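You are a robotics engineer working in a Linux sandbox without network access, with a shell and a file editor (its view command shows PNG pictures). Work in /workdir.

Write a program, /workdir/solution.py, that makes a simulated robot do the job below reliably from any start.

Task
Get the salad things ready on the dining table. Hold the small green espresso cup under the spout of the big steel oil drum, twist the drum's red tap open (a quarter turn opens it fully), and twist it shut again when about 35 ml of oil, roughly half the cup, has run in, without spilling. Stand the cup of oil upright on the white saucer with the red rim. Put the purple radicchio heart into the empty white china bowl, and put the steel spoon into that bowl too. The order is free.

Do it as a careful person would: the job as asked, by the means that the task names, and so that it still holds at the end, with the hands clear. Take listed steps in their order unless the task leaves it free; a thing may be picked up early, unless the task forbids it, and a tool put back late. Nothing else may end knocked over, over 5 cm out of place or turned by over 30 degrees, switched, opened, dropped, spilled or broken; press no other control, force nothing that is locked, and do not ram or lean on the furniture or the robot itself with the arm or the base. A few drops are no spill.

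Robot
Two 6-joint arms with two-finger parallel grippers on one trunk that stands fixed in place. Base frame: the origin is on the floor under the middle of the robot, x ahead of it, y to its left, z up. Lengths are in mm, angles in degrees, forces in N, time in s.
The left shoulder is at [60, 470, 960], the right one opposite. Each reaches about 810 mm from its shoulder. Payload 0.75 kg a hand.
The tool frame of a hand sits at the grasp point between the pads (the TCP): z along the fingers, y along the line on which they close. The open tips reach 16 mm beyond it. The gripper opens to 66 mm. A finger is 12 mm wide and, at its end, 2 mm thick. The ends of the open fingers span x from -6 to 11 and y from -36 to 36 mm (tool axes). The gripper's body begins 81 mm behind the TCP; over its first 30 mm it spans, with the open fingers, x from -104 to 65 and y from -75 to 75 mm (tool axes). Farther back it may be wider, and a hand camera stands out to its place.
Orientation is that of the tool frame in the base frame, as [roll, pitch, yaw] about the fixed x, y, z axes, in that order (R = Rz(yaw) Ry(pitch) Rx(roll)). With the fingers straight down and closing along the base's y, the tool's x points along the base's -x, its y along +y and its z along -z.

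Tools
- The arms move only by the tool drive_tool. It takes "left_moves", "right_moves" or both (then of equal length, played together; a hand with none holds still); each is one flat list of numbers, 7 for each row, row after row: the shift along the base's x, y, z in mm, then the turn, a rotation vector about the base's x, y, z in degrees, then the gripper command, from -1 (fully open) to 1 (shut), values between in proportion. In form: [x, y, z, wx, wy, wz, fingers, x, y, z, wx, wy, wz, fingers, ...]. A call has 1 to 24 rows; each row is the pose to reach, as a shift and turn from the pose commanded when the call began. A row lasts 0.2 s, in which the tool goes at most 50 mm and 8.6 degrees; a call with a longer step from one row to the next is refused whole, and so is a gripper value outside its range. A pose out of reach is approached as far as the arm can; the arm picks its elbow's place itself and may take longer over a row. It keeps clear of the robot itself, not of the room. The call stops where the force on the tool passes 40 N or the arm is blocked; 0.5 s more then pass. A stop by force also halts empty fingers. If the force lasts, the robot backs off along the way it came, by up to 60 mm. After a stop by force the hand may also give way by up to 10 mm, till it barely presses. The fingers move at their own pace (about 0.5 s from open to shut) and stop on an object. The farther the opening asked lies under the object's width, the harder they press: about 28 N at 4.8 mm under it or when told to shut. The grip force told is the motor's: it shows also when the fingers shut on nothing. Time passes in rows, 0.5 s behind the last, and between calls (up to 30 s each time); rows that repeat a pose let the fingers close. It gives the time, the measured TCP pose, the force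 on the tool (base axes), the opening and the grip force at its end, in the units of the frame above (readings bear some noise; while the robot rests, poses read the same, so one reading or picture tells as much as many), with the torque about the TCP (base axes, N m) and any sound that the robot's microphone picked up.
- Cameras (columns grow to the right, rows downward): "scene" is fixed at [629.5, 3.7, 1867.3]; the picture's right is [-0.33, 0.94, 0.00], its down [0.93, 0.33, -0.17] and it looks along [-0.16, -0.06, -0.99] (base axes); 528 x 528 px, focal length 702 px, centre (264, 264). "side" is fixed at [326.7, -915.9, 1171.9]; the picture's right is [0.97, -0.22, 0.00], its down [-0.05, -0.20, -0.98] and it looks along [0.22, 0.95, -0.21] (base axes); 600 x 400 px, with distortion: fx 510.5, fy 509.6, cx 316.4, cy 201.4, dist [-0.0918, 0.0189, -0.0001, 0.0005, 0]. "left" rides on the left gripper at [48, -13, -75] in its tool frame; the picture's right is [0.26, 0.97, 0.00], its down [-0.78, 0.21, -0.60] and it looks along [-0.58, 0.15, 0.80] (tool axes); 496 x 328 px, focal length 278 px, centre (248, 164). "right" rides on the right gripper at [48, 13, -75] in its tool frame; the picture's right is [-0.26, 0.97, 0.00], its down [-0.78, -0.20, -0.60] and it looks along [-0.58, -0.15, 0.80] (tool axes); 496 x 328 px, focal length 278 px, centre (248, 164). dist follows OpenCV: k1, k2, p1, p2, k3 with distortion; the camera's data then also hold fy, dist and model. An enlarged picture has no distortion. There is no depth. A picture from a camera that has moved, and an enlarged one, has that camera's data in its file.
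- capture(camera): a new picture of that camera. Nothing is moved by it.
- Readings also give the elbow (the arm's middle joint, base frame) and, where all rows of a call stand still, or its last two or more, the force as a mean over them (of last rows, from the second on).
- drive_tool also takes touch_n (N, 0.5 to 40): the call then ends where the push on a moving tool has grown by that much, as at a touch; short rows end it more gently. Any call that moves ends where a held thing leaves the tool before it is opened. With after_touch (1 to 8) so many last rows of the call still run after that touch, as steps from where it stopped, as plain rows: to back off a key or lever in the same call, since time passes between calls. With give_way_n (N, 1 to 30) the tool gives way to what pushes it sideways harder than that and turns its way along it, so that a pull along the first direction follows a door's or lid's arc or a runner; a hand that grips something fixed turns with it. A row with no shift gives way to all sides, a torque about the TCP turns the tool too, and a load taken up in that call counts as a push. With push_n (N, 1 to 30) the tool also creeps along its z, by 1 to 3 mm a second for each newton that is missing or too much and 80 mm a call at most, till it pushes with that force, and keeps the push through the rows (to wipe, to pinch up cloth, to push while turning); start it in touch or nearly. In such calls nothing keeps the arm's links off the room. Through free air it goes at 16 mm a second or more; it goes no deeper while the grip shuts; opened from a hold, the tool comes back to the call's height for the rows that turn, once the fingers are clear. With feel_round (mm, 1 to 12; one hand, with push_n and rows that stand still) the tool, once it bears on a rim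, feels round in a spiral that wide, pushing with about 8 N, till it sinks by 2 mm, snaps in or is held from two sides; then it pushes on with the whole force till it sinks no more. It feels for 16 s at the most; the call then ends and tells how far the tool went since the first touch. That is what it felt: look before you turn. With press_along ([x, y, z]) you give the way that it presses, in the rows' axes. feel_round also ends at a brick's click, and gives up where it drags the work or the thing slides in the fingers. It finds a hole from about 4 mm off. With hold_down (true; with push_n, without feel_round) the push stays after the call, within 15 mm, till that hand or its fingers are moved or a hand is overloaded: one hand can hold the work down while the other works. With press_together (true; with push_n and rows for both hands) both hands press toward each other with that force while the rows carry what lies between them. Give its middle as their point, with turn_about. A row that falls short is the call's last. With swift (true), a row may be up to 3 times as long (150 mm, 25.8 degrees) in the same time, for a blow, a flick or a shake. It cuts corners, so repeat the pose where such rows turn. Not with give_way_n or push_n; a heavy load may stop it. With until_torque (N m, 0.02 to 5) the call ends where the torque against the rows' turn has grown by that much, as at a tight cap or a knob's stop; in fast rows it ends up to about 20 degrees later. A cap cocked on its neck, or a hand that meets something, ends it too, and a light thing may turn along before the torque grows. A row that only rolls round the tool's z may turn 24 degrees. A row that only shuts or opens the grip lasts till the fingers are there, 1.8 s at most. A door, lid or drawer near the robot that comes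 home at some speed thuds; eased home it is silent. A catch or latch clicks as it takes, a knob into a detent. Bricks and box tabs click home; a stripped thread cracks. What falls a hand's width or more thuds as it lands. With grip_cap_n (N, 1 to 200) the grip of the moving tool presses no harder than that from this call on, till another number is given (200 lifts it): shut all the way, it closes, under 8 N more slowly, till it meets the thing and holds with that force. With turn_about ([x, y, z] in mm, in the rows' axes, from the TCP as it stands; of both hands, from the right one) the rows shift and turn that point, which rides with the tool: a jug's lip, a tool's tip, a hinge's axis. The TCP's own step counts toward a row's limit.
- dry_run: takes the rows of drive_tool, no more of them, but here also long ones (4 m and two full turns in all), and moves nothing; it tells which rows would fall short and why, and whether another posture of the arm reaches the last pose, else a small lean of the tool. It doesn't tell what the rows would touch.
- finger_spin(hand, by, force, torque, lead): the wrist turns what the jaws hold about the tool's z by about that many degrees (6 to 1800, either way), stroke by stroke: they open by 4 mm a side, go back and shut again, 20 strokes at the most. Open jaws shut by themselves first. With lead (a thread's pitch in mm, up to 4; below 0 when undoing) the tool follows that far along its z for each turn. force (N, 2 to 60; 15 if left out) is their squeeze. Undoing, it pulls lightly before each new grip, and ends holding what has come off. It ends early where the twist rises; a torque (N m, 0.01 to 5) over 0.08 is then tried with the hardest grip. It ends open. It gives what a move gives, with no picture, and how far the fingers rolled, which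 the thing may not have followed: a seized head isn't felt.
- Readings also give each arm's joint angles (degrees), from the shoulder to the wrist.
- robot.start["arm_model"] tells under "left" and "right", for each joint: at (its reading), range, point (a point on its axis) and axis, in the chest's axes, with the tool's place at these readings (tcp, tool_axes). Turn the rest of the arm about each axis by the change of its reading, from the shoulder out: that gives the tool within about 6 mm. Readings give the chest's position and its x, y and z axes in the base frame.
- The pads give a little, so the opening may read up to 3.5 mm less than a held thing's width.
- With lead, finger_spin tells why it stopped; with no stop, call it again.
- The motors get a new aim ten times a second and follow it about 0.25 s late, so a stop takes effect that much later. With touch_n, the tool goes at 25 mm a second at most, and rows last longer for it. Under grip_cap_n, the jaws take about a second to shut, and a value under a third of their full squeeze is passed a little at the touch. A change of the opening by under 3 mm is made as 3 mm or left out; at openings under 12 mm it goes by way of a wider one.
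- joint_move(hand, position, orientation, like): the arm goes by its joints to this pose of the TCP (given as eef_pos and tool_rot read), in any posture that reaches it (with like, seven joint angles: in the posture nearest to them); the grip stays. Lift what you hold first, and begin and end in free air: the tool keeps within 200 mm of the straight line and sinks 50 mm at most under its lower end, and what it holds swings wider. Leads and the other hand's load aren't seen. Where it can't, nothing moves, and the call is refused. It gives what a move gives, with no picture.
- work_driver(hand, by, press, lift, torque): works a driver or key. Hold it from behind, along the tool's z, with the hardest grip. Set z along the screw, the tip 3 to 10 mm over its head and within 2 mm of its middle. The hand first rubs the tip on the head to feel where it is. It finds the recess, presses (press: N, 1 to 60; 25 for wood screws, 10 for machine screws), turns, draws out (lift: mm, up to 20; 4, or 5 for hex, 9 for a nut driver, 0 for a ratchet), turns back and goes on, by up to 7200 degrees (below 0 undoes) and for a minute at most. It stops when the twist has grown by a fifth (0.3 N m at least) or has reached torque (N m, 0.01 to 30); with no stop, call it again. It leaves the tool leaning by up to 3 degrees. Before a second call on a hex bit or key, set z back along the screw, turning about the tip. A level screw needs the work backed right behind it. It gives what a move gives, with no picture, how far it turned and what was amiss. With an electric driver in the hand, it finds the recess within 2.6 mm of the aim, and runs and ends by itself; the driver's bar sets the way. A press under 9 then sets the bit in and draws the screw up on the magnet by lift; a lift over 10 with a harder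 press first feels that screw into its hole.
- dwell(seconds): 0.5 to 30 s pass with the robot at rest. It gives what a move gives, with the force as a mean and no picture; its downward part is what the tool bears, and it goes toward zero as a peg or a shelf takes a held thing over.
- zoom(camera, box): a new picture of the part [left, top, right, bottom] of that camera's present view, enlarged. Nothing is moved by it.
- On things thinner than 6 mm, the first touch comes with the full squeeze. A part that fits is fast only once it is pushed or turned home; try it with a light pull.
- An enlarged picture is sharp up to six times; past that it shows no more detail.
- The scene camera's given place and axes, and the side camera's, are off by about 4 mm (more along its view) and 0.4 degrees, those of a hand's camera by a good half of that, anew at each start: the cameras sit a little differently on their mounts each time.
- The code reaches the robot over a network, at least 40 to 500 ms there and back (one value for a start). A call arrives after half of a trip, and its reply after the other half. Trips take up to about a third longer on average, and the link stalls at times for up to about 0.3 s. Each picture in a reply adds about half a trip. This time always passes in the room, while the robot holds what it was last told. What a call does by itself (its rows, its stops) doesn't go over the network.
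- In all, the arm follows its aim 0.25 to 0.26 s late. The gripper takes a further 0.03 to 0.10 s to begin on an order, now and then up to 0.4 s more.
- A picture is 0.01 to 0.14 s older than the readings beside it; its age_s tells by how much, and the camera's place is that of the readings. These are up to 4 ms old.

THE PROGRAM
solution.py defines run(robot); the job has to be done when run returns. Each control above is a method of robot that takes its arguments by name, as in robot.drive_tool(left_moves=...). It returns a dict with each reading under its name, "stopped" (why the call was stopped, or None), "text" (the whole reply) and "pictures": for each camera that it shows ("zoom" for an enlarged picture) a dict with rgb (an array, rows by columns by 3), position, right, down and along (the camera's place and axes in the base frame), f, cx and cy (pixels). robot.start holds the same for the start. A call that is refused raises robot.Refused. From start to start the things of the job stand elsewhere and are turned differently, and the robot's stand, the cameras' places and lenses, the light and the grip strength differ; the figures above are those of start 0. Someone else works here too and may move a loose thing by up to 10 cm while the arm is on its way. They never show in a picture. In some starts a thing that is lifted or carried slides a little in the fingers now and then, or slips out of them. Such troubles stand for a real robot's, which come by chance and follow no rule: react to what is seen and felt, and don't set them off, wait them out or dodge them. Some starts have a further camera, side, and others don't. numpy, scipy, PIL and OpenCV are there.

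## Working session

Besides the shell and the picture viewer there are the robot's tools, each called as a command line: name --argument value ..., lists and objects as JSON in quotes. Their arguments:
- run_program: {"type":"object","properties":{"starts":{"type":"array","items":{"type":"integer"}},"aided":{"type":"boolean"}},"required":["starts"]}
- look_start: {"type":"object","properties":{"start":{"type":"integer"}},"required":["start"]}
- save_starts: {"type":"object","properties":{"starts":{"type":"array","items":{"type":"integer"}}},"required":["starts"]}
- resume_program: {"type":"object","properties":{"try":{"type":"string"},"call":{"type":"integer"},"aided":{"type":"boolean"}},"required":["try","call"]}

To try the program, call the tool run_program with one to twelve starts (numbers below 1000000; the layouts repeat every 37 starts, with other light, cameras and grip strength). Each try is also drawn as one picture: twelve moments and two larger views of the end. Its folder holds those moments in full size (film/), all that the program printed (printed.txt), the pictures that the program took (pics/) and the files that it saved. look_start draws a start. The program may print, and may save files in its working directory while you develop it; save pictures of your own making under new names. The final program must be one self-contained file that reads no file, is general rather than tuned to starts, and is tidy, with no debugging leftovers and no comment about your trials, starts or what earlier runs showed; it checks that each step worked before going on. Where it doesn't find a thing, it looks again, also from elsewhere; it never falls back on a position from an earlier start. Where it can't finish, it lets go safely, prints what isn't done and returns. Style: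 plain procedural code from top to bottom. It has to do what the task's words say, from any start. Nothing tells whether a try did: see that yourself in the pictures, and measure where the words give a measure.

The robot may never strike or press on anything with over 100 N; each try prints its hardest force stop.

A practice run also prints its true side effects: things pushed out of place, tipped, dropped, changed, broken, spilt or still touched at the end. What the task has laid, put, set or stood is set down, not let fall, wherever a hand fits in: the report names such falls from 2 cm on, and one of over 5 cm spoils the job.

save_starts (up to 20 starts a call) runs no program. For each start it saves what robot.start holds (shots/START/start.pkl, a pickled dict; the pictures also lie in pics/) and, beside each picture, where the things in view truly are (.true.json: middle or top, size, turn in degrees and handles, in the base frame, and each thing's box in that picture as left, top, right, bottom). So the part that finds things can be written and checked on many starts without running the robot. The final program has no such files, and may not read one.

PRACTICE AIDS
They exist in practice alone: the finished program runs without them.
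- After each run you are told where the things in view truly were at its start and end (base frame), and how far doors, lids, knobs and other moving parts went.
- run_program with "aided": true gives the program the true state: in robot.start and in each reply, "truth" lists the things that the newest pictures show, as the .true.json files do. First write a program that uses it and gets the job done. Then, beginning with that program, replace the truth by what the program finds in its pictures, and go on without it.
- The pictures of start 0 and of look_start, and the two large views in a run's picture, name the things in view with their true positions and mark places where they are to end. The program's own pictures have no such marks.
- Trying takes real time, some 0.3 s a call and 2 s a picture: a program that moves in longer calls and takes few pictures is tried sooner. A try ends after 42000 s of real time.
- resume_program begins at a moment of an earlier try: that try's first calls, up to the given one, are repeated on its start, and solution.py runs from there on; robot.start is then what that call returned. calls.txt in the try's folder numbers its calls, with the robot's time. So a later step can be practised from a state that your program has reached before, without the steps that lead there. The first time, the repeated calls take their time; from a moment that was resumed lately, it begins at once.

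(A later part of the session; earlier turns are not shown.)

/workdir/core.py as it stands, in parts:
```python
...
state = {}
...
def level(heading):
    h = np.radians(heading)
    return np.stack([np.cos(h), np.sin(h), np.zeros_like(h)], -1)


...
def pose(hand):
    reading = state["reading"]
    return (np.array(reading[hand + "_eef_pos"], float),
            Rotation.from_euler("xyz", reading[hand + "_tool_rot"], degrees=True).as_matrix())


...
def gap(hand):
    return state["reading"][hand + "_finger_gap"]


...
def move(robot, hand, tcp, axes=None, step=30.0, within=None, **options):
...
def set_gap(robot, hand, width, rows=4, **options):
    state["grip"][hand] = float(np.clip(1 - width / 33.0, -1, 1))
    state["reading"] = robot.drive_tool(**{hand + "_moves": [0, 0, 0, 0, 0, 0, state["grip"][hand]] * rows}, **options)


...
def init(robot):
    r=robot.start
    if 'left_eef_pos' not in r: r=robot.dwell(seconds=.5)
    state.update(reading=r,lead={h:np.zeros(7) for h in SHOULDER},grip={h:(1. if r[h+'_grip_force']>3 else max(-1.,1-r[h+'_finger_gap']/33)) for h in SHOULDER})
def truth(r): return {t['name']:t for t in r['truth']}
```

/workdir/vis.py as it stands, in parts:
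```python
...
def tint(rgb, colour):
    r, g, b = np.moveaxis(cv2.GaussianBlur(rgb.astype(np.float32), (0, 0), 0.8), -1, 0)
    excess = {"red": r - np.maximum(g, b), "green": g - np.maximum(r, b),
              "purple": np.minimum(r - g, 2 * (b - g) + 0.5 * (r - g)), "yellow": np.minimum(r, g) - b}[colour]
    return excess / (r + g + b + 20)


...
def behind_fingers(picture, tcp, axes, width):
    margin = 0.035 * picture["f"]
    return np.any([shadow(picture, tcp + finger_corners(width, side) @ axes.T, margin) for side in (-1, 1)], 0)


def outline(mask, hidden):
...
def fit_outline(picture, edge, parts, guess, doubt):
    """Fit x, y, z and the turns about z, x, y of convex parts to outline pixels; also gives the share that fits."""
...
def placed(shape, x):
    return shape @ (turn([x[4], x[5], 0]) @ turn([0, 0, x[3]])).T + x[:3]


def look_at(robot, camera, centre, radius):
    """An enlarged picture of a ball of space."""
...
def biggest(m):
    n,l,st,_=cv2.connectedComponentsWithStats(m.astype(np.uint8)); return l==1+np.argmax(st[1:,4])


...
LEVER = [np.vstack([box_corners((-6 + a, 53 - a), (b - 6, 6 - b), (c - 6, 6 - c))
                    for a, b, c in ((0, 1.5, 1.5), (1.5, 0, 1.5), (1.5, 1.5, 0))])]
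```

```bash
cd /workdir && ls && cat core.py
```

```text
core.py
dev.py
e1.py
e2.py
e3.py
e4.py
g1.py
g2.py
geo.py
lib0.py
mont.py
pics
runs
shots
solution.py
start0
summ.py
t1.py
t2.py
vis.py
import numpy as np
import cv2
from scipy.optimize import least_squares
from scipy.spatial.transform import Rotation

UP = np.array([0.0, 0.0, 1.0])
SHOULDER = {"left": np.array([60.0, 470.0, 960.0]), "right": np.array([60.0, -470.0, 960.0])}
MIRROR = {"left": -1.0, "right": 1.0}
UPPER_ARM, FOREARM, WRIST, ELBOW_KINK = 305.85, 300.0, 199.7, 11.23
DEAD_BAND = np.array([0.16, 1.2, 0.0, 0.45, 0.25, 0.3, 0.2])
state = {}


def unit(v):
    v = np.asarray(v, float)
    return v / np.maximum(np.linalg.norm(v, axis=-1, keepdims=True), 1e-9)


def dot(a, b):
    return np.sum(a * b, axis=-1)


def turn(rotation_vector):
    return Rotation.from_rotvec(rotation_vector, degrees=True).as_matrix()


def turn_of(matrix):
    return Rotation.from_matrix(matrix).as_rotvec(degrees=True)


def level(heading):
    h = np.radians(heading)
    return np.stack([np.cos(h), np.sin(h), np.zeros_like(h)], -1)


def heading_of(v):
    return np.degrees(np.arctan2(v[..., 1], v[..., 0]))


def wrap(angle):
    return (angle + 180.0) % 360.0 - 180.0


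def tool_axes(heading, dip, roll=0.0):
    """Tool frames whose fingers point along a heading, dip below level and roll about themselves."""
    angles = np.stack(np.broadcast_arrays(heading, 90.0 + np.asarray(dip, float), roll), -1)
    return Rotation.from_euler("ZYZ", angles, degrees=True).as_matrix()


def arm_joints(hand, tcp, axes):
    """Joint angles and elbow for tool poses; NaN where a pose is beyond the arm."""
    def between(a, b, axis):
        return np.degrees(np.arctan2(dot(np.cross(a, b), axis), dot(a, b)))

    fingers = axes[..., 2]
    wrist = tcp - WRIST * fingers - SHOULDER[hand]
    span = np.linalg.norm(wrist, axis=-1)
    ahead = unit(wrist * [1, 1, 0])
    hinge = np.cross(UP, ahead)
    cosine = (UPPER_ARM ** 2 + span ** 2 - FOREARM ** 2) / (2 * UPPER_ARM * span)
    lean = np.arctan2(dot(wrist, ahead), wrist[..., 2]) - np.arccos(np.where(cosine <= 1, cosine, np.nan))
    elbow = UPPER_ARM * (np.sin(lean)[..., None] * ahead + np.cos(lean)[..., None] * UP)
    forearm = unit(wrist - elbow)
    bend = unit(np.cross(forearm, fingers))
    shoulder = np.degrees(lean) - ELBOW_KINK
    side = MIRROR[hand]
    joints = np.stack([side * heading_of(ahead), shoulder, 0 * span,
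                       np.degrees(np.arctan2(dot(forearm, ahead), forearm[..., 2])) - shoulder,
                       side * between(hinge, bend, forearm), between(forearm, fingers, bend),
                       side * between(bend, axes[..., 1], fingers)], -1)
    return joints, elbow + SHOULDER[hand]


def arm_pose(hand, q):
    side = MIRROR[hand]
    base = turn([0, 0, side * q[0]])
    elbow = SHOULDER[hand] + UPPER_ARM * (base @ turn([0, q[1] + ELBOW_KINK, 0]))[:, 2]
    forearm = base @ turn([0, q[1] + q[3], 0])
    axes = forearm @ turn([0, 0, side * q[4]]) @ turn([0, q[5], 0]) @ turn([0, 0, side * q[6]])
    return elbow + FOREARM * forearm[:, 2] + WRIST * axes[:, 2], axes


def pose(hand):
    reading = state["reading"]
    return (np.array(reading[hand + "_eef_pos"], float),
            Rotation.from_euler("xyz", reading[hand + "_tool_rot"], degrees=True).as_matrix())


def joints_now(hand):
    told = np.array(state["reading"][hand + "_joint angles"], float)
    finer = arm_joints(hand, *pose(hand))[0]
    return finer if np.all(np.abs(finer - told) < 0.6) else told


def gap(hand):
    return state["reading"][hand + "_finger_gap"]


def follow(robot, hand, path, **options):
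    """Drive through a list of joint angles, one a row, leading each joint by its friction dead band."""
    while len(path):
        first = last = joints_now(hand)
        lead = state["lead"][hand]
        aim = arm_pose(hand, last + lead)
        rows, used = [], 0
        for q in path:
            next_lead = np.clip(lead + 25 * (q - last), -DEAD_BAND, DEAD_BAND)
            tcp, axes = arm_pose(hand, q + next_lead)
            row = np.r_[tcp - aim[0], turn_of(axes @ aim[1].T)]
            before = rows[-1] if rows else np.zeros(6)
            change = row - before
            parts = int(max(np.linalg.norm(change[:3]) / 48, np.linalg.norm(change[3:]) / 8.2)) + 1
            if rows and (len(rows) + parts > 24 or np.linalg.norm(row[3:]) > 150):
                break
            rows += [before + change * (k + 1) / parts for k in range(parts)]
            last, lead, used = q, next_lead, used + 1
        moves = [float(x) for row in rows for x in (*row, state["grip"][hand])]
        state["reading"] = robot.drive_tool(**{hand + "_moves": moves}, **options)
        if state["reading"]["stopped"]:
            state["lead"][hand] = np.zeros(7)
            print("stopped:", state["reading"]["stopped"])
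            return False
        now = joints_now(hand)
        sliding = (np.abs(lead) == DEAD_BAND) & ((now - first) * np.sign(lead) > 0.15)
        state["lead"][hand] = np.where(sliding, lead, np.clip(last + lead - now, -DEAD_BAND, DEAD_BAND))
        path = path[used:]
    return True


def line(start, end, step):
    """Poses along a straight line, easing in and out, at most step mm apart."""
    swing = turn_of(end[1] @ start[1].T)
    count = int(1.5 * max(np.linalg.norm(end[0] - start[0]) / step, np.linalg.norm(swing) / min(7.0, step / 2.5))) + 2
    t = np.arange(1, count + 1)[:, None] / count
    t = t * t * (3 - 2 * t)
    return start[0] + t * (end[0] - start[0]), turn(t * swing) @ start[1]


def move(robot, hand, tcp, axes=None, step=30.0, within=None, **options):
    axes = pose(hand)[1] if axes is None else axes
    for _ in range(4 if within else 1):
        path = arm_joints(hand, *line(pose(hand), (tcp, axes), step))[0]
        if not follow(robot, hand, path, **options):
            return False
        if DEBUG: print(f"t={state['reading']['clock']} move {hand} err", pose(hand)[0]-tcp, turn_of(pose(hand)[1]@axes.T), 'F', state['reading'][hand+'_force'], 'q', joints_now(hand))
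        if within and np.linalg.norm(pose(hand)[0] - tcp) < within:
            break
    return True


def set_gap(robot, hand, width, rows=4, **options):
    state["grip"][hand] = float(np.clip(1 - width / 33.0, -1, 1))
    state["reading"] = robot.drive_tool(**{hand + "_moves": [0, 0, 0, 0, 0, 0, state["grip"][hand]] * rows}, **options)


def swing(robot, hand, tcp, axes):
    state["reading"] = robot.joint_move(
        hand=hand, position=tcp.tolist(), like=arm_joints(hand, tcp, axes)[0].tolist(),
        orientation=Rotation.from_matrix(axes).as_euler("xyz", degrees=True).tolist())
    state["lead"][hand] = np.zeros(7)
    if DEBUG: print(f"t={state['reading']['clock']} swing {hand} err", pose(hand)[0]-tcp, state['reading'][hand+'_joint angles'], state['reading']['stopped'])

DEBUG=True
np.set_printoptions(precision=1,suppress=True,linewidth=200)
def init(robot):
    r=robot.start
    if 'left_eef_pos' not in r: r=robot.dwell(seconds=.5)
    state.update(reading=r,lead={h:np.zeros(7) for h in SHOULDER},grip={h:(1. if r[h+'_grip_force']>3 else max(-1.,1-r[h+'_finger_gap']/33)) for h in SHOULDER})
def truth(r): return {t['name']:t for t in r['truth']}
```

```bash
cd /workdir && cat vis.py geo.py e4.py t2.py dev.py
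```

```text
def project(picture, points):
    d = points - picture["position"]
    depth = np.maximum(d @ picture["along"], 1.0)
    return np.stack([picture["cx"] + picture["f"] * (d @ picture["right"]) / depth,
                     picture["cy"] + picture["f"] * (d @ picture["down"]) / depth], -1)


def at_height(picture, pixels, z):
    pixels = np.asarray(pixels, float)
    rays = (picture["along"] + (pixels[..., :1] - picture["cx"]) / picture["f"] * picture["right"]
            + (pixels[..., 1:] - picture["cy"]) / picture["f"] * picture["down"])
    return picture["position"] + rays * (z - picture["position"][2]) / rays[..., 2:]


def tint(rgb, colour):
    r, g, b = np.moveaxis(cv2.GaussianBlur(rgb.astype(np.float32), (0, 0), 0.8), -1, 0)
    excess = {"red": r - np.maximum(g, b), "green": g - np.maximum(r, b),
              "purple": np.minimum(r - g, 2 * (b - g) + 0.5 * (r - g)), "yellow": np.minimum(r, g) - b}[colour]
    return excess / (r + g + b + 20)


def ring(radius, z, count=36):
    return radius * level(np.arange(count) * 360.0 / count) + [0, 0, z]


def box_corners(xs, ys, zs):
    return np.array([[x, y, z] for x in xs for y in ys for z in zs], float)


def shadow(picture, points, margin=0):
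    mask = np.zeros(picture["rgb"].shape[:2], np.uint8)
    hull = cv2.convexHull(np.clip(project(picture, points) - 0.5, -9999, 9999).astype(np.float32))
    cv2.fillConvexPoly(mask, np.round(hull).astype(np.int32), 1)
    if margin:
        mask = cv2.distanceTransform(1 - mask, cv2.DIST_L2, 3) <= margin
    return mask > 0


def finger_corners(width, side):
    half = width / 2
    return np.vstack([box_corners((-7, 8), (half, half + 3), (16,)),
                      box_corners((-29, 27), (half + 7, half + 24), (-45,))]) * [1, side, 1]


def behind_fingers(picture, tcp, axes, width):
    margin = 0.035 * picture["f"]
    return np.any([shadow(picture, tcp + finger_corners(width, side) @ axes.T, margin) for side in (-1, 1)], 0)


def outline(mask, hidden):
    contours = cv2.findContours(mask.astype(np.uint8), cv2.RETR_EXTERNAL, cv2.CHAIN_APPROX_NONE)[0]
    edge = np.vstack(contours)[:, 0]
    rows, columns = mask.shape
    inside = (edge.min(1) > 1) & (edge[:, 0] < columns - 2) & (edge[:, 1] < rows - 2)
    edge = edge[inside & ~hidden[edge[:, 1], edge[:, 0]]]
    return edge[::max(1, len(edge) // 200)] + 0.5


def outside_by(hull_points, pixels):
    corners = cv2.convexHull(hull_points.astype(np.float32), returnPoints=False)[:, 0]
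    corners = hull_points[corners]
    sides = np.roll(corners, -1, 0) - corners
    normals = unit(np.c_[sides[:, 1], -sides[:, 0]])
    return (pixels @ normals.T - dot(corners, normals)).max(1)


def fit_outline(picture, edge, parts, guess, doubt):
    """Fit x, y, z and the turns about z, x, y of convex parts to outline pixels; also gives the share that fits."""
    guess, doubt = np.array(guess, float), np.array(doubt, float)
    scale = picture["f"] / np.linalg.norm(guess[:3] - picture["position"])

    def misfit(x):
        d = np.array([outside_by(project(picture, placed(part, x)), edge) + 0.5 for part in parts])
        return d[np.abs(d).argmin(0), np.arange(len(edge))] / scale

    def centring(x):
        return np.r_[(project(picture, placed(parts[0], x)).mean(0) - edge.mean(0)) / scale, (x - guess) / doubt]

    def residuals(x, width):
        d = misfit(x) / width
        return np.r_[np.sign(d) * np.sqrt(np.log1p(d * d) * 60 / len(edge)), (x - guess) / doubt]

    fits = []
    for x in (guess, least_squares(centring, guess, x_scale=doubt).x):
        for width in (5.0, 1.5, 0.5):
            result = least_squares(residuals, x, x_scale=doubt, max_nfev=20, args=(width,))
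            x = result.x
        fits.append(result)
    x = min(fits, key=lambda result: result.cost).x
    return x, np.mean(np.abs(misfit(x)) < 0.7 + 0.7 / scale)


def placed(shape, x):
    return shape @ (turn([x[4], x[5], 0]) @ turn([0, 0, x[3]])).T + x[:3]


def look_at(robot, camera, centre, radius):
    """An enlarged picture of a ball of space."""
    view = dict(robot.start["pictures"][camera]) if "pictures" in robot.start and camera in robot.start["pictures"] else VIEWS[camera]
    if camera in SHOULDER:
        view = dict(view, **hand_camera(camera))
    rows, columns = view["rgb"].shape[:2]
    reach = max(view["f"] * radius / np.linalg.norm(centre - view["position"]), rows / 12)
    reach = min(reach * 1.1, rows / 2)
    u, v = np.clip(project(view, centre), reach, [columns - reach, rows - reach])
    box = [int(u - reach), int(v - reach), int(u + reach), int(v + reach)]
    return robot.zoom(camera=camera, box=box)["pictures"]["zoom"]


def hand_camera(hand):
    tcp, axes = pose(hand)
    side = -MIRROR[hand]
    along = unit([-0.576, 0.156 * side, 0.802])
    right = unit(np.cross([0, 0, 1], along) * -side * side)
    return {"position": tcp + axes @ [48, -13 * side, -75], "along": axes @ along, "right": axes @ right,
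            "down": axes @ np.cross(along, right)}


def biggest(m):
    n,l,st,_=cv2.connectedComponentsWithStats(m.astype(np.uint8)); return l==1+np.argmax(st[1:,4])


CUP = [np.vstack([ring(r, z) for z, r in ((0, 16.5), (15.6, 24.3), (33, 26.2), (50.5, 27.4), (52, 26.3))]), ring(26.3, 51)]
LEVER = [np.vstack([box_corners((-6 + a, 53 - a), (b - 6, 6 - b), (c - 6, 6 - c))
                    for a, b, c in ((0, 1.5, 1.5), (1.5, 0, 1.5), (1.5, 1.5, 0))])]


def hand_boxes(width):
    """The hand as boxes in its tool frame: x range, y range, z range."""
    half = width / 2
    boxes = [((-35, 32), (-74, 74), (-96, -88)), ((-22, 22), (-74, 74), (-90, -66)),
             ((44, 65), (-25, 25), (-94, -72)), ((22, 48), (-14, 14), (-92, -80)),
             ((-107, -57), (-23, 23), (-135, -95)), ((-60, -25), (-14, 14), (-135, -112)),
             ((-30, 28), (-35, 35), (-220, -96))]
    for xs, near, far, zs in (((-8, 8), 0, 3, (8, 16)), ((-13, 13), 1, 8, (-6, 8)), ((-20, 19), 3, 15, (-24, -6)),
                              ((-29, 27), 6, 24, (-48, -24)), ((-24, 24), 7, 25, (-66, -48))):
        boxes += [(xs, (half + near, half + far), zs), (xs, (-half - far, -half - near), zs)]
    return np.array(boxes, float)


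def hand_points(width):
    points = [box_corners(*(np.linspace(a, b, int((b - a) / 32) + 2) for a, b in box)) for box in hand_boxes(width)[:7]]
    for side in (-1, 1):
        corners = finger_corners(width, side)
        points += [corners[:4] + t * (corners[4:] - corners[:4]) for t in (0, 0.15, 0.3, 0.5, 0.75, 1)]
    return np.vstack(points)


def box_distance(points, box):
    box = np.asarray(box, float)
    d = np.abs(points - box.mean(1)) - np.diff(box)[:, 0] / 2
    return np.linalg.norm(np.maximum(d, 0), axis=-1) + np.minimum(d.max(-1), 0)


def post_distance(points, centre, radius, top):
    out, over = np.hypot(points[..., 0] - centre[0], points[..., 1] - centre[1]) - radius, points[..., 2] - top
    return np.hypot(np.maximum(out, 0), np.maximum(over, 0)) + np.minimum(np.maximum(out, over), 0)


def spread(points, tcp, axes):
    return tcp[..., None, :] + points @ np.swapaxes(axes, -1, -2)


def room_distance(points, tap):
    """Distance to the drum, its block, the fruit bowl and the chair backs; measured from the tap (x along the shut lever)."""
    p = (points - tap[:3] * [1, 1, 0]) @ turn([0, 0, tap[3]])
    return np.min([post_distance(p, (-193, 0), 132, 1230), box_distance(p, ((-330, -58), (-136, 136), (0, 841))),
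                   post_distance(p, (-150, 355), 175, 1010),
                   box_distance(p, ((-380, 38), (-320, -262), (0, 892))), box_distance(p, ((322, 385), (190, 600), (0, 874)))], 0)


def tap_distance(points, tap):
    p = (points - tap[:3] * [1, 1, 0]) @ turn([0, 0, tap[3]])
    return np.min([box_distance(p, ((-65, 12), (-9, 9), (872, 898))), box_distance(p, ((-7, 7), (-7, 7), (852, 880))),
                   box_distance(p, ((-6, 53), (-6, 6), (898, 910)))], 0)
VIEWS={}
def see_lever(robot,guess,rad=50):
    p=look_at(robot,'right',placed(np.array([23,0,0.]),np.array(guess)),rad); hid=behind_fingers(p,*pose('right'),gap('right'))
    e=outline(biggest((tint(p['rgb'],'red')>.25)&~hid),hid)
    x,q=fit_outline(p,e,LEVER,guess,[10,10,10,8,4,4]); print('lever',x,q,placed(np.array([45,0,0.]),x)); return x
def run(robot):
    init(robot); state['grip']['left']=1.
    VIEWS['right']=robot.capture(camera='right')['pictures']['right']
    piv=np.array([608.5,71,904]); u=level(225.); v=level(135.)
    Rr=pose('right')[1]
    move(robot,'left',pose('left')[0]*[1,1,0]+[0,0,833],within=1.5,step=5)
    move(robot,'left',np.array([610,76,832.5]),within=1.5,step=6)
    r=robot.capture(camera='left'); print(truth(r)['espresso cup'])
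    set_gap(robot,'right',40)
    move(robot,'right',piv+u*75+[0,0,35],Rr,within=2); x=see_lever(robot,[*piv,225,0,0],65)
    move(robot,'right',x[:3]+u*48+[0,0,25],Rr,within=2); x=see_lever(robot,x)
    P=placed(np.array([48,0,0.]),x)
    move(robot,'right',P,Rr,within=2,step=10); x=see_lever(robot,x)
    P=placed(np.array([48,0,0.]),x)
    move(robot,'right',P,Rr,within=1.5,step=10); x=see_lever(robot,x)
    robot.capture(camera='right'); r=robot.capture(camera='side'); print(truth(r)['oil tap'])
    for k in range(14):
        follow(robot,'right',arm_joints('right',*line(pose('right'),(pose('right')[0]-v*0.01,Rr),10))[0][:1]) if 0 else None
        state['reading']=robot.drive_tool(right_moves=[*(-v*(10 if k<2 else 4)),0,0,0,state['grip']['right']])
        rr=state['reading']; now=truth(rr).get('oil tap',{}).get('now')
        print(rr['clock'],'v',(pose('right')[0]-P)@v,'F',rr['right_force'],'now',now,truth(rr).get('espresso cup'),[k for k in rr if 'sound' in k or 'heard' in k])
        look_at(robot,'right',x[:3]+[0,0,-60],45)
        if now and now>28: break
    for k in range(6):
        rr=robot.dwell(seconds=1); print(rr['clock'],truth(rr).get('oil tap',{}).get('now')); look_at(robot,'right',x[:3]+[0,0,-60],45)
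    print(rr['text'])
    robot.capture(camera='left')
    d=(P+v*30-pose('right')[0])
    rr=state['reading']=robot.drive_tool(right_moves=[float(a) for i in (1,2,3) for a in (*(d*i/3),0,0,0,state['grip']['right'])])
    print(rr['clock'],'v',(pose('right')[0]-P)@v,'F',rr['right_force'],truth(rr).get('oil tap'))
    for k in range(3):
        rr=state['reading']=robot.drive_tool(right_moves=[*(v*6),0,0,0,state['grip']['right']])
        print(rr['clock'],'v',(pose('right')[0]-P)@v,'F',rr['right_force'],truth(rr).get('oil tap')['now']); look_at(robot,'right',x[:3]+[0,0,-60],45)
exec(open('core.py').read()); exec(open('vis.py').read()); exec(open('geo.py').read())
import itertools
u=level(225.);v=level(135.)
for piv in ([608.5,71],[679,71],[608,142]):
    tap=np.array([*piv,904,225.]); print('== tap',piv)
    # right candidates
    RC=[]
    for dh,dip,g in itertools.product((-5,0,5,10,20),(5,10,15,20,30,40),(28,)):
        R=tool_axes(45.+dh,dip+0.,180.)
        P=np.array([tap[:3]+u*uu+v*vv+[0,0,3] for uu,vv in ((50,10),(50,-8),(46,-25),(42,-33))])
        q=arm_joints('right',P,np.array([R]*4))[0]
        if np.isnan(q).any() or q[:,1].max()>68.5 or q[:,3].min()<20: continue
        RC.append((dh,dip,g,P,R,q))
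    print([(c[0],c[1],c[5][1,[1,3,4,5]].round().tolist()) for c in RC if c[0] in (0,10)])
    out=[]
    for h,dip,z,back,cu in itertools.product((-55,-50,-45,-40,-35,-30),(20,25,30,35,40,45),(818,826),(4,),(0,)):
        R=tool_axes(h+0.,dip+0.); P=np.array([*piv,z+3.])-level(h+0.)*back+u*cu
        q=arm_joints('left',P,R)[0]
        if np.isnan(q).any() or q[1]>68: continue
        pts=spread(hand_points(53),P,R)
        env=room_distance(pts,tap).min(); tp=tap_distance(pts,tap).min(); tb=(pts[:,2]-790)[:-48].min()
        for dh,dr,g,PR,RR,qr in RC:
            rp=(spread(hand_points(g),PR,np.array([RR]*4)).reshape(-1,3)-P)@R
            d=min(box_distance(rp,b).min() for b in hand_boxes(53))
            lp=(pts[None]-PR[:,None])@RR
            d=min(d,min(box_distance(lp,b).min() for b in hand_boxes(g)))
            out.append([min(d,env,tb+5),d,env,tp,tb,h,dip,z,dh,dr,q[4],q[5],qr[1,4],qr[1,5]])
    out=np.array(out); out=out[np.argsort(-out[:,0])]
    print('score d env tap table | h dip z | dh dr | L j5 j6 R j5 j6')
    for dip in (25,30,35,40): print(out[out[:,6]==dip][:3].round())
import json,pickle,numpy as np,cv2
from PIL import Image
def load(s):
    st=pickle.load(open(f'shots/{s}/start.pkl','rb'))
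    T={}
    for c in st['pictures']:
        T[c]={t['name']:t for t in json.load(open(f'shots/{s}/pics/000_{c}.true.json'))['things']}
    return st,T
def loadpic(path):
    p=json.load(open(path.replace('.png','.json')))
    for k in ('position','right','down','along'): p[k]=np.array(p[k],float)
    p['rgb']=np.array(Image.open(path).convert('RGB'))
    return p
def proj(p,P):
    d=np.asarray(P,float)-p['position']
    x=d@p['right']/(d@p['along']); y=d@p['down']/(d@p['along'])
    if 'dist' in p:
        k=p['dist']; r2=x*x+y*y; s=1+k[0]*r2+k[1]*r2*r2
        return np.stack([p['cx']+p['f']*x*s,p['cy']+p['fy']*y*s],-1)
    return np.stack([p['cx']+p['f']*x,p['cy']+p['f']*y],-1)
def ray(p,uv):
    uv=np.asarray(uv,float)
    x=(uv[...,0]-p['cx'])/p['f']; y=(uv[...,1]-p['cy'])/p.get('fy',p['f'])
    if 'dist' in p:
        k=p['dist']; x0,y0=x,y
        for _ in range(8):
            r2=x*x+y*y; s=1+k[0]*r2+k[1]*r2*r2; x,y=x0/s,y0/s
    return x[...,None]*p['right']+y[...,None]*p['down']+p['along']
def onz(p,uv,z):
    r=ray(p,uv); return p['position']+r*((z-p['position'][2])/r[...,2])[...,None]
def ortho(p,z,x0,x1,y0,y1,s=1.0):
    X,Y=np.meshgrid(np.arange(x1,x0,-1/s),np.arange(y1,y0,-1/s),indexing='ij')
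    uv=proj(p,np.stack([X,Y,np.full_like(X,z)],-1)).astype(np.float32)
    return cv2.remap(p['rgb'],uv[...,0]-.5,uv[...,1]-.5,cv2.INTER_CUBIC)
```

View /workdir/start0/pics/000_scene.png

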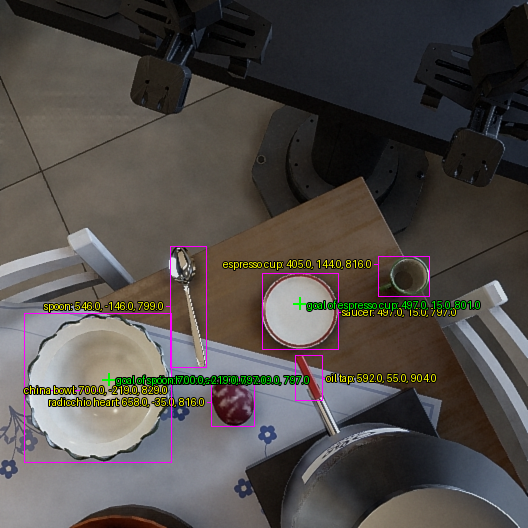

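View /workdir/start0/pics/000_side.png

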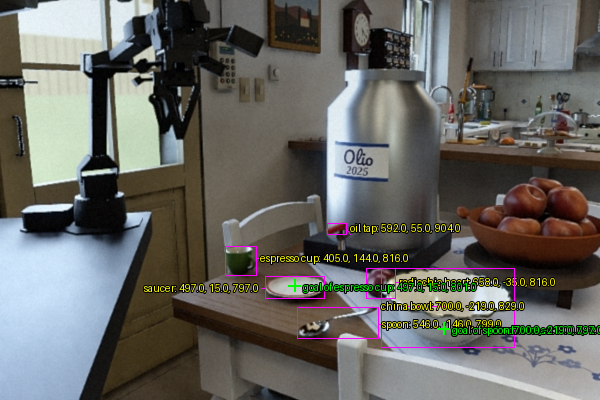

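```bash
cd /workdir && cat > e5.py <<'EOF'
VIEWS={}
def see_lever(robot,guess,rad=50):
    p=look_at(robot,'right',placed(np.array([23,0,0.]),np.array(guess)),rad); hid=behind_fingers(p,*pose('right'),gap('right'))
    e=outline(biggest((tint(p['rgb'],'red')>.25)&~hid),hid)
    x,q=fit_outline(p,e,LEVER,guess,[10,10,10,8,4,4]); print('lever',x,q,placed(np.array([45,0,0.]),x)); return x
def run(robot):
    init(robot); state['grip']['left']=1.
    VIEWS['right']=robot.capture(camera='right')['pictures']['right']
    piv=np.array([608.5,71,904]); u=level(225.); v=level(135.)
    Rr=pose('right')[1]
    move(robot,'left',pose('left')[0]*[1,1,0]+[0,0,833],within=1.5,step=5)
    move(robot,'left',np.array([610,76,832.5]),within=1.5,step=6)
    move(robot,'left',np.array([610,76,822]),step=6)
    set_gap(robot,'left',66)
    P,R=pose('left')
    move(robot,'left',P-R[:,2]*20+v*25,step=10); move(robot,'left',P-R[:,2]*70+v*50,step=15)
    r=robot.capture(camera='left'); print(truth(r)['espresso cup'])
    set_gap(robot,'right',30)
    move(robot,'right',piv+u*75+[0,0,35],Rr,within=2); x=see_lever(robot,[*piv,225,0,0],65)
    move(robot,'right',x[:3]+u*48+[0,0,25],Rr,within=2); x=see_lever(robot,x)
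    P=placed(np.array([48,0,0.]),x)
    move(robot,'right',P,Rr,within=2,step=10); x=see_lever(robot,x)
    P=placed(np.array([48,0,0.]),x)
    move(robot,'right',P,Rr,within=1.5,step=10); x=see_lever(robot,x)
    robot.capture(camera='right'); r=robot.capture(camera='side'); print(truth(r)['oil tap'])
    for k in range(14):
        state['reading']=robot.drive_tool(right_moves=[*(-v*(8 if k<2 else 4)),0,0,0,state['grip']['right']])
        rr=state['reading']; now=truth(rr).get('oil tap',{}).get('now')
        print(rr['clock'],'v',(pose('right')[0]-P)@v,'F',rr['right_force'],'now',now,truth(rr).get('espresso cup'),[k for k in rr if 'sound' in k or 'heard' in k])
        robot.zoom(camera='right',box=[124,60,372,308])
        if now and now>22: break
    for k in range(4):
        rr=robot.dwell(seconds=1); print(rr['clock'],truth(rr).get('oil tap',{}).get('now')); robot.zoom(camera='right',box=[124,60,372,308])
    print(rr['text'])
    robot.capture(camera='left')
    d=(P+v*25-pose('right')[0])
    rr=state['reading']=robot.drive_tool(right_moves=[float(a) for i in (1,2,3) for a in (*(d*i/3),0,0,0,state['grip']['right'])])
    print(rr['clock'],'v',(pose('right')[0]-P)@v,'F',rr['right_force'],truth(rr).get('oil tap'))
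    for k in range(3):
        rr=state['reading']=robot.drive_tool(right_moves=[*(v*6),0,0,0,state['grip']['right']])
        print(rr['clock'],'v',(pose('right')[0]-P)@v,'F',rr['right_force'],truth(rr).get('oil tap')['now']); robot.zoom(camera='right',box=[124,60,372,308])
    move(robot,'right',P,Rr,within=2,step=10)
    set_gap(robot,'right',66)
    move(robot,'right',P+u*20+[0,0,30],Rr,within=2,step=10)
    r=robot.capture(camera='right'); print(r['truth'])
    look_at(robot,'right',x[:3]+[0,0,-60],45)
EOF
cat core.py vis.py e5.py > solution.py
```

```text
(no output)
```

resume_program --try "runs/006_start1" --call 46 --aided true

```text
start 1: the program ran to its end; ended at 165 s after 69 calls; force stops 0; side effects: spilled 6 ml, which were soaked up; picture: runs/008_start1/film.png
truly, at the start (base frame, mm): espresso cup middle [460.0, 134.0, 816.0], turned 135.0 degrees; saucer middle [354.0, 48.0, 797.0], turned 89.0 degrees; radicchio heart middle [658.0, -35.0, 816.0], turned 135.0 degrees; china bowl middle [700.0, -219.0, 829.0], turned 135.0 degrees; spoon middle [515.0, -81.0, 799.0], turned -72.0 degrees; oil tap middle [592.0, 54.0, 904.0], turned to 0.0 degrees (shut 0.0, open 90.0)
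truly, at the end (base frame, mm): espresso cup middle [602.0, 76.0, 817.0], turned 141.0 degrees; saucer middle [354.0, 48.0, 797.0], turned 89.0 degrees; radicchio heart middle [658.0, -35.0, 816.0], turned 135.0 degrees; china bowl middle [700.0, -219.0, 829.0], turned 135.0 degrees; spoon middle [515.0, -81.0, 799.0], turned -72.0 degrees; oil tap middle [589.0, 57.0, 904.0], turned to 0.0 degrees (shut 0.0, open 90.0); board game box middle [741.0, 206.0, 816.0], turned 135.0 degrees; oil drum middle [716.0, 182.0, 1032.0], turned -46.0 degrees; peach middle [905.0, -31.0, 918.0], turned 40.0 degrees; peach middle [899.0, -109.0, 915.0], turned -85.0 degrees; oil drum lid middle [741.0, 206.0, 1214.0], turned -46.0 degrees; peach middle [933.0, -76.0, 968.0], turned -130.0 degrees; peach middle [973.0, 1.0, 917.0], turned 27.0 degrees; peach middle [964.0, -76.0, 901.0], turned -94.0 degrees; terracotta bowl middle [965.0, -74.0, 902.0], turned 147.0 degrees; wooden riser middle [965.0, -74.0, 824.0], turned 135.0 degrees
truly, parts that move: oil tap turns from 0 (shut) to 90 (open) degrees: 0 at the start, 0 to 24.1 on the way, 0 at the end
 72.9 -141.4    8.4  -36.5]
t=163.0 move right err [-0.9  1.3  1.1] [-0.   0.4 -0. ] F [14.3, 11.7, -9.7] q [  45.8   43.     0.    73.2 -138.2    8.1  -39.2]
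[{'name': 'espresso cup', 'centre': [602.0, 76.0, 817.0], 'size': [77.0, 55.0, 52.0], 'yaw': 141.0, 'tilt': 0, 'foot_top_z': [790.0, 843.0]}, {'name': 'saucer', 'centre': [354.0, 48.0, 797.0], 'size': [116.0, 116.0, 15.0], 'yaw': 89.0, 'tilt': 0, 'foot_top_z': [790.0, 805.0]}, {'name': 'radicchio heart', 'centre': [658.0, -35.0, 816.0], 'size': [60.0, 75.0, 52.0], 'yaw': 135.0, 'tilt': 0, 'foot_top_z': [790.0, 842.0]}, {'name': 'china bowl', 'centre': [700.0, -219.0, 829.0], 'size': [196.0, 196.0, 77.0], 'yaw': 135.0, 'tilt': 0, 'foot_top_z': [790.0, 868.0]}, {'name': 'spoon', 'centre': [515.0, -81.0, 799.0], 'size': [189.0, 39.0, 18.0], 'yaw': -72.0, 'tilt': 0, 'foot_top_z': [790.0, 808.0], 'handles': [[507.0, -56.0, 798.0]]}, {'name': 'oil tap', 'centre': [589.0, 57.0, 904.0], 'handles': [[581.0, 49.0, 904.0]], 'moves': 'turns', 'axis': [0.0, 0.0, 1.0], 'pivot': [606.0, 73.0, 902.0], 'now': 0.0, 'shut_open': [0.0, 90.0]}, {'name': 'board game box', 'centre': [741.0, 206.0, 816.0], 'size': [270.0, 270.0, 52.0], 'yaw': 135.0, 'tilt': 0, 'foot_top_z': [790.0, 842.0]}, {'name': 'oil drum', 'centre': [716.0, 182.0, 1032.0], 'size': [260.0, 330.0, 380.0], 'yaw': -46.0, 'tilt': 0, 'foot_top_z': [842.0, 1222.0]}, {'name': 'peach', 'centre': [905.0, -31.0, 918.0], 'size': [77.0, 77.0, 69.0], 'yaw': 40.0, 'tilt': 9, 'foot_top_z': [877.0, 959.0]}, {'name': 'peach', 'centre': [899.0, -109.0, 915.0], 'size': [77.0, 77.0, 69.0], 'yaw': -85.0, 'tilt': 13, 'foot_top_z': [869.0, 960.0]}, {'name': 'oil drum lid', 'centre': [741.0, 206.0, 1214.0], 'size': [182.0, 182.0, 22.0], 'yaw': -46.0, 'tilt': 0, 'foot_top_z': [1203.0, 1225.0]}, {'name': 'peach', 'centre': [933.0, -76.0, 968.0], 'size': [77.0, 77.0, 69.0], 'yaw': -130.0, 'tilt': 35, 'foot_top_z': [912.0, 1025.0]}, {'name': 'peach',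 'centre': [973.0, 1.0, 917.0], 'size': [77.0, 77.0, 69.0], 'yaw': 27.0, 'tilt': 9, 'foot_top_z': [874.0, 960.0]}, {'name': 'peach', 'centre': [964.0, -76.0, 901.0], 'size': [77.0, 77.0, 69.0], 'yaw': -94.0, 'tilt': 0, 'foot_top_z': [866.0, 935.0]}, {'name': 'terracotta bowl', 'centre': [965.0, -74.0, 902.0], 'size': [311.0, 272.0, 88.0], 'yaw': 147.0, 'tilt': 0, 'foot_top_z': [858.0, 947.0]}, {'name': 'wooden riser', 'centre': [965.0, -74.0, 824.0], 'size': [270.0, 270.0, 68.0], 'yaw': 135.0, 'tilt': 0, 'foot_top_z': [790.0, 858.0]}]
```

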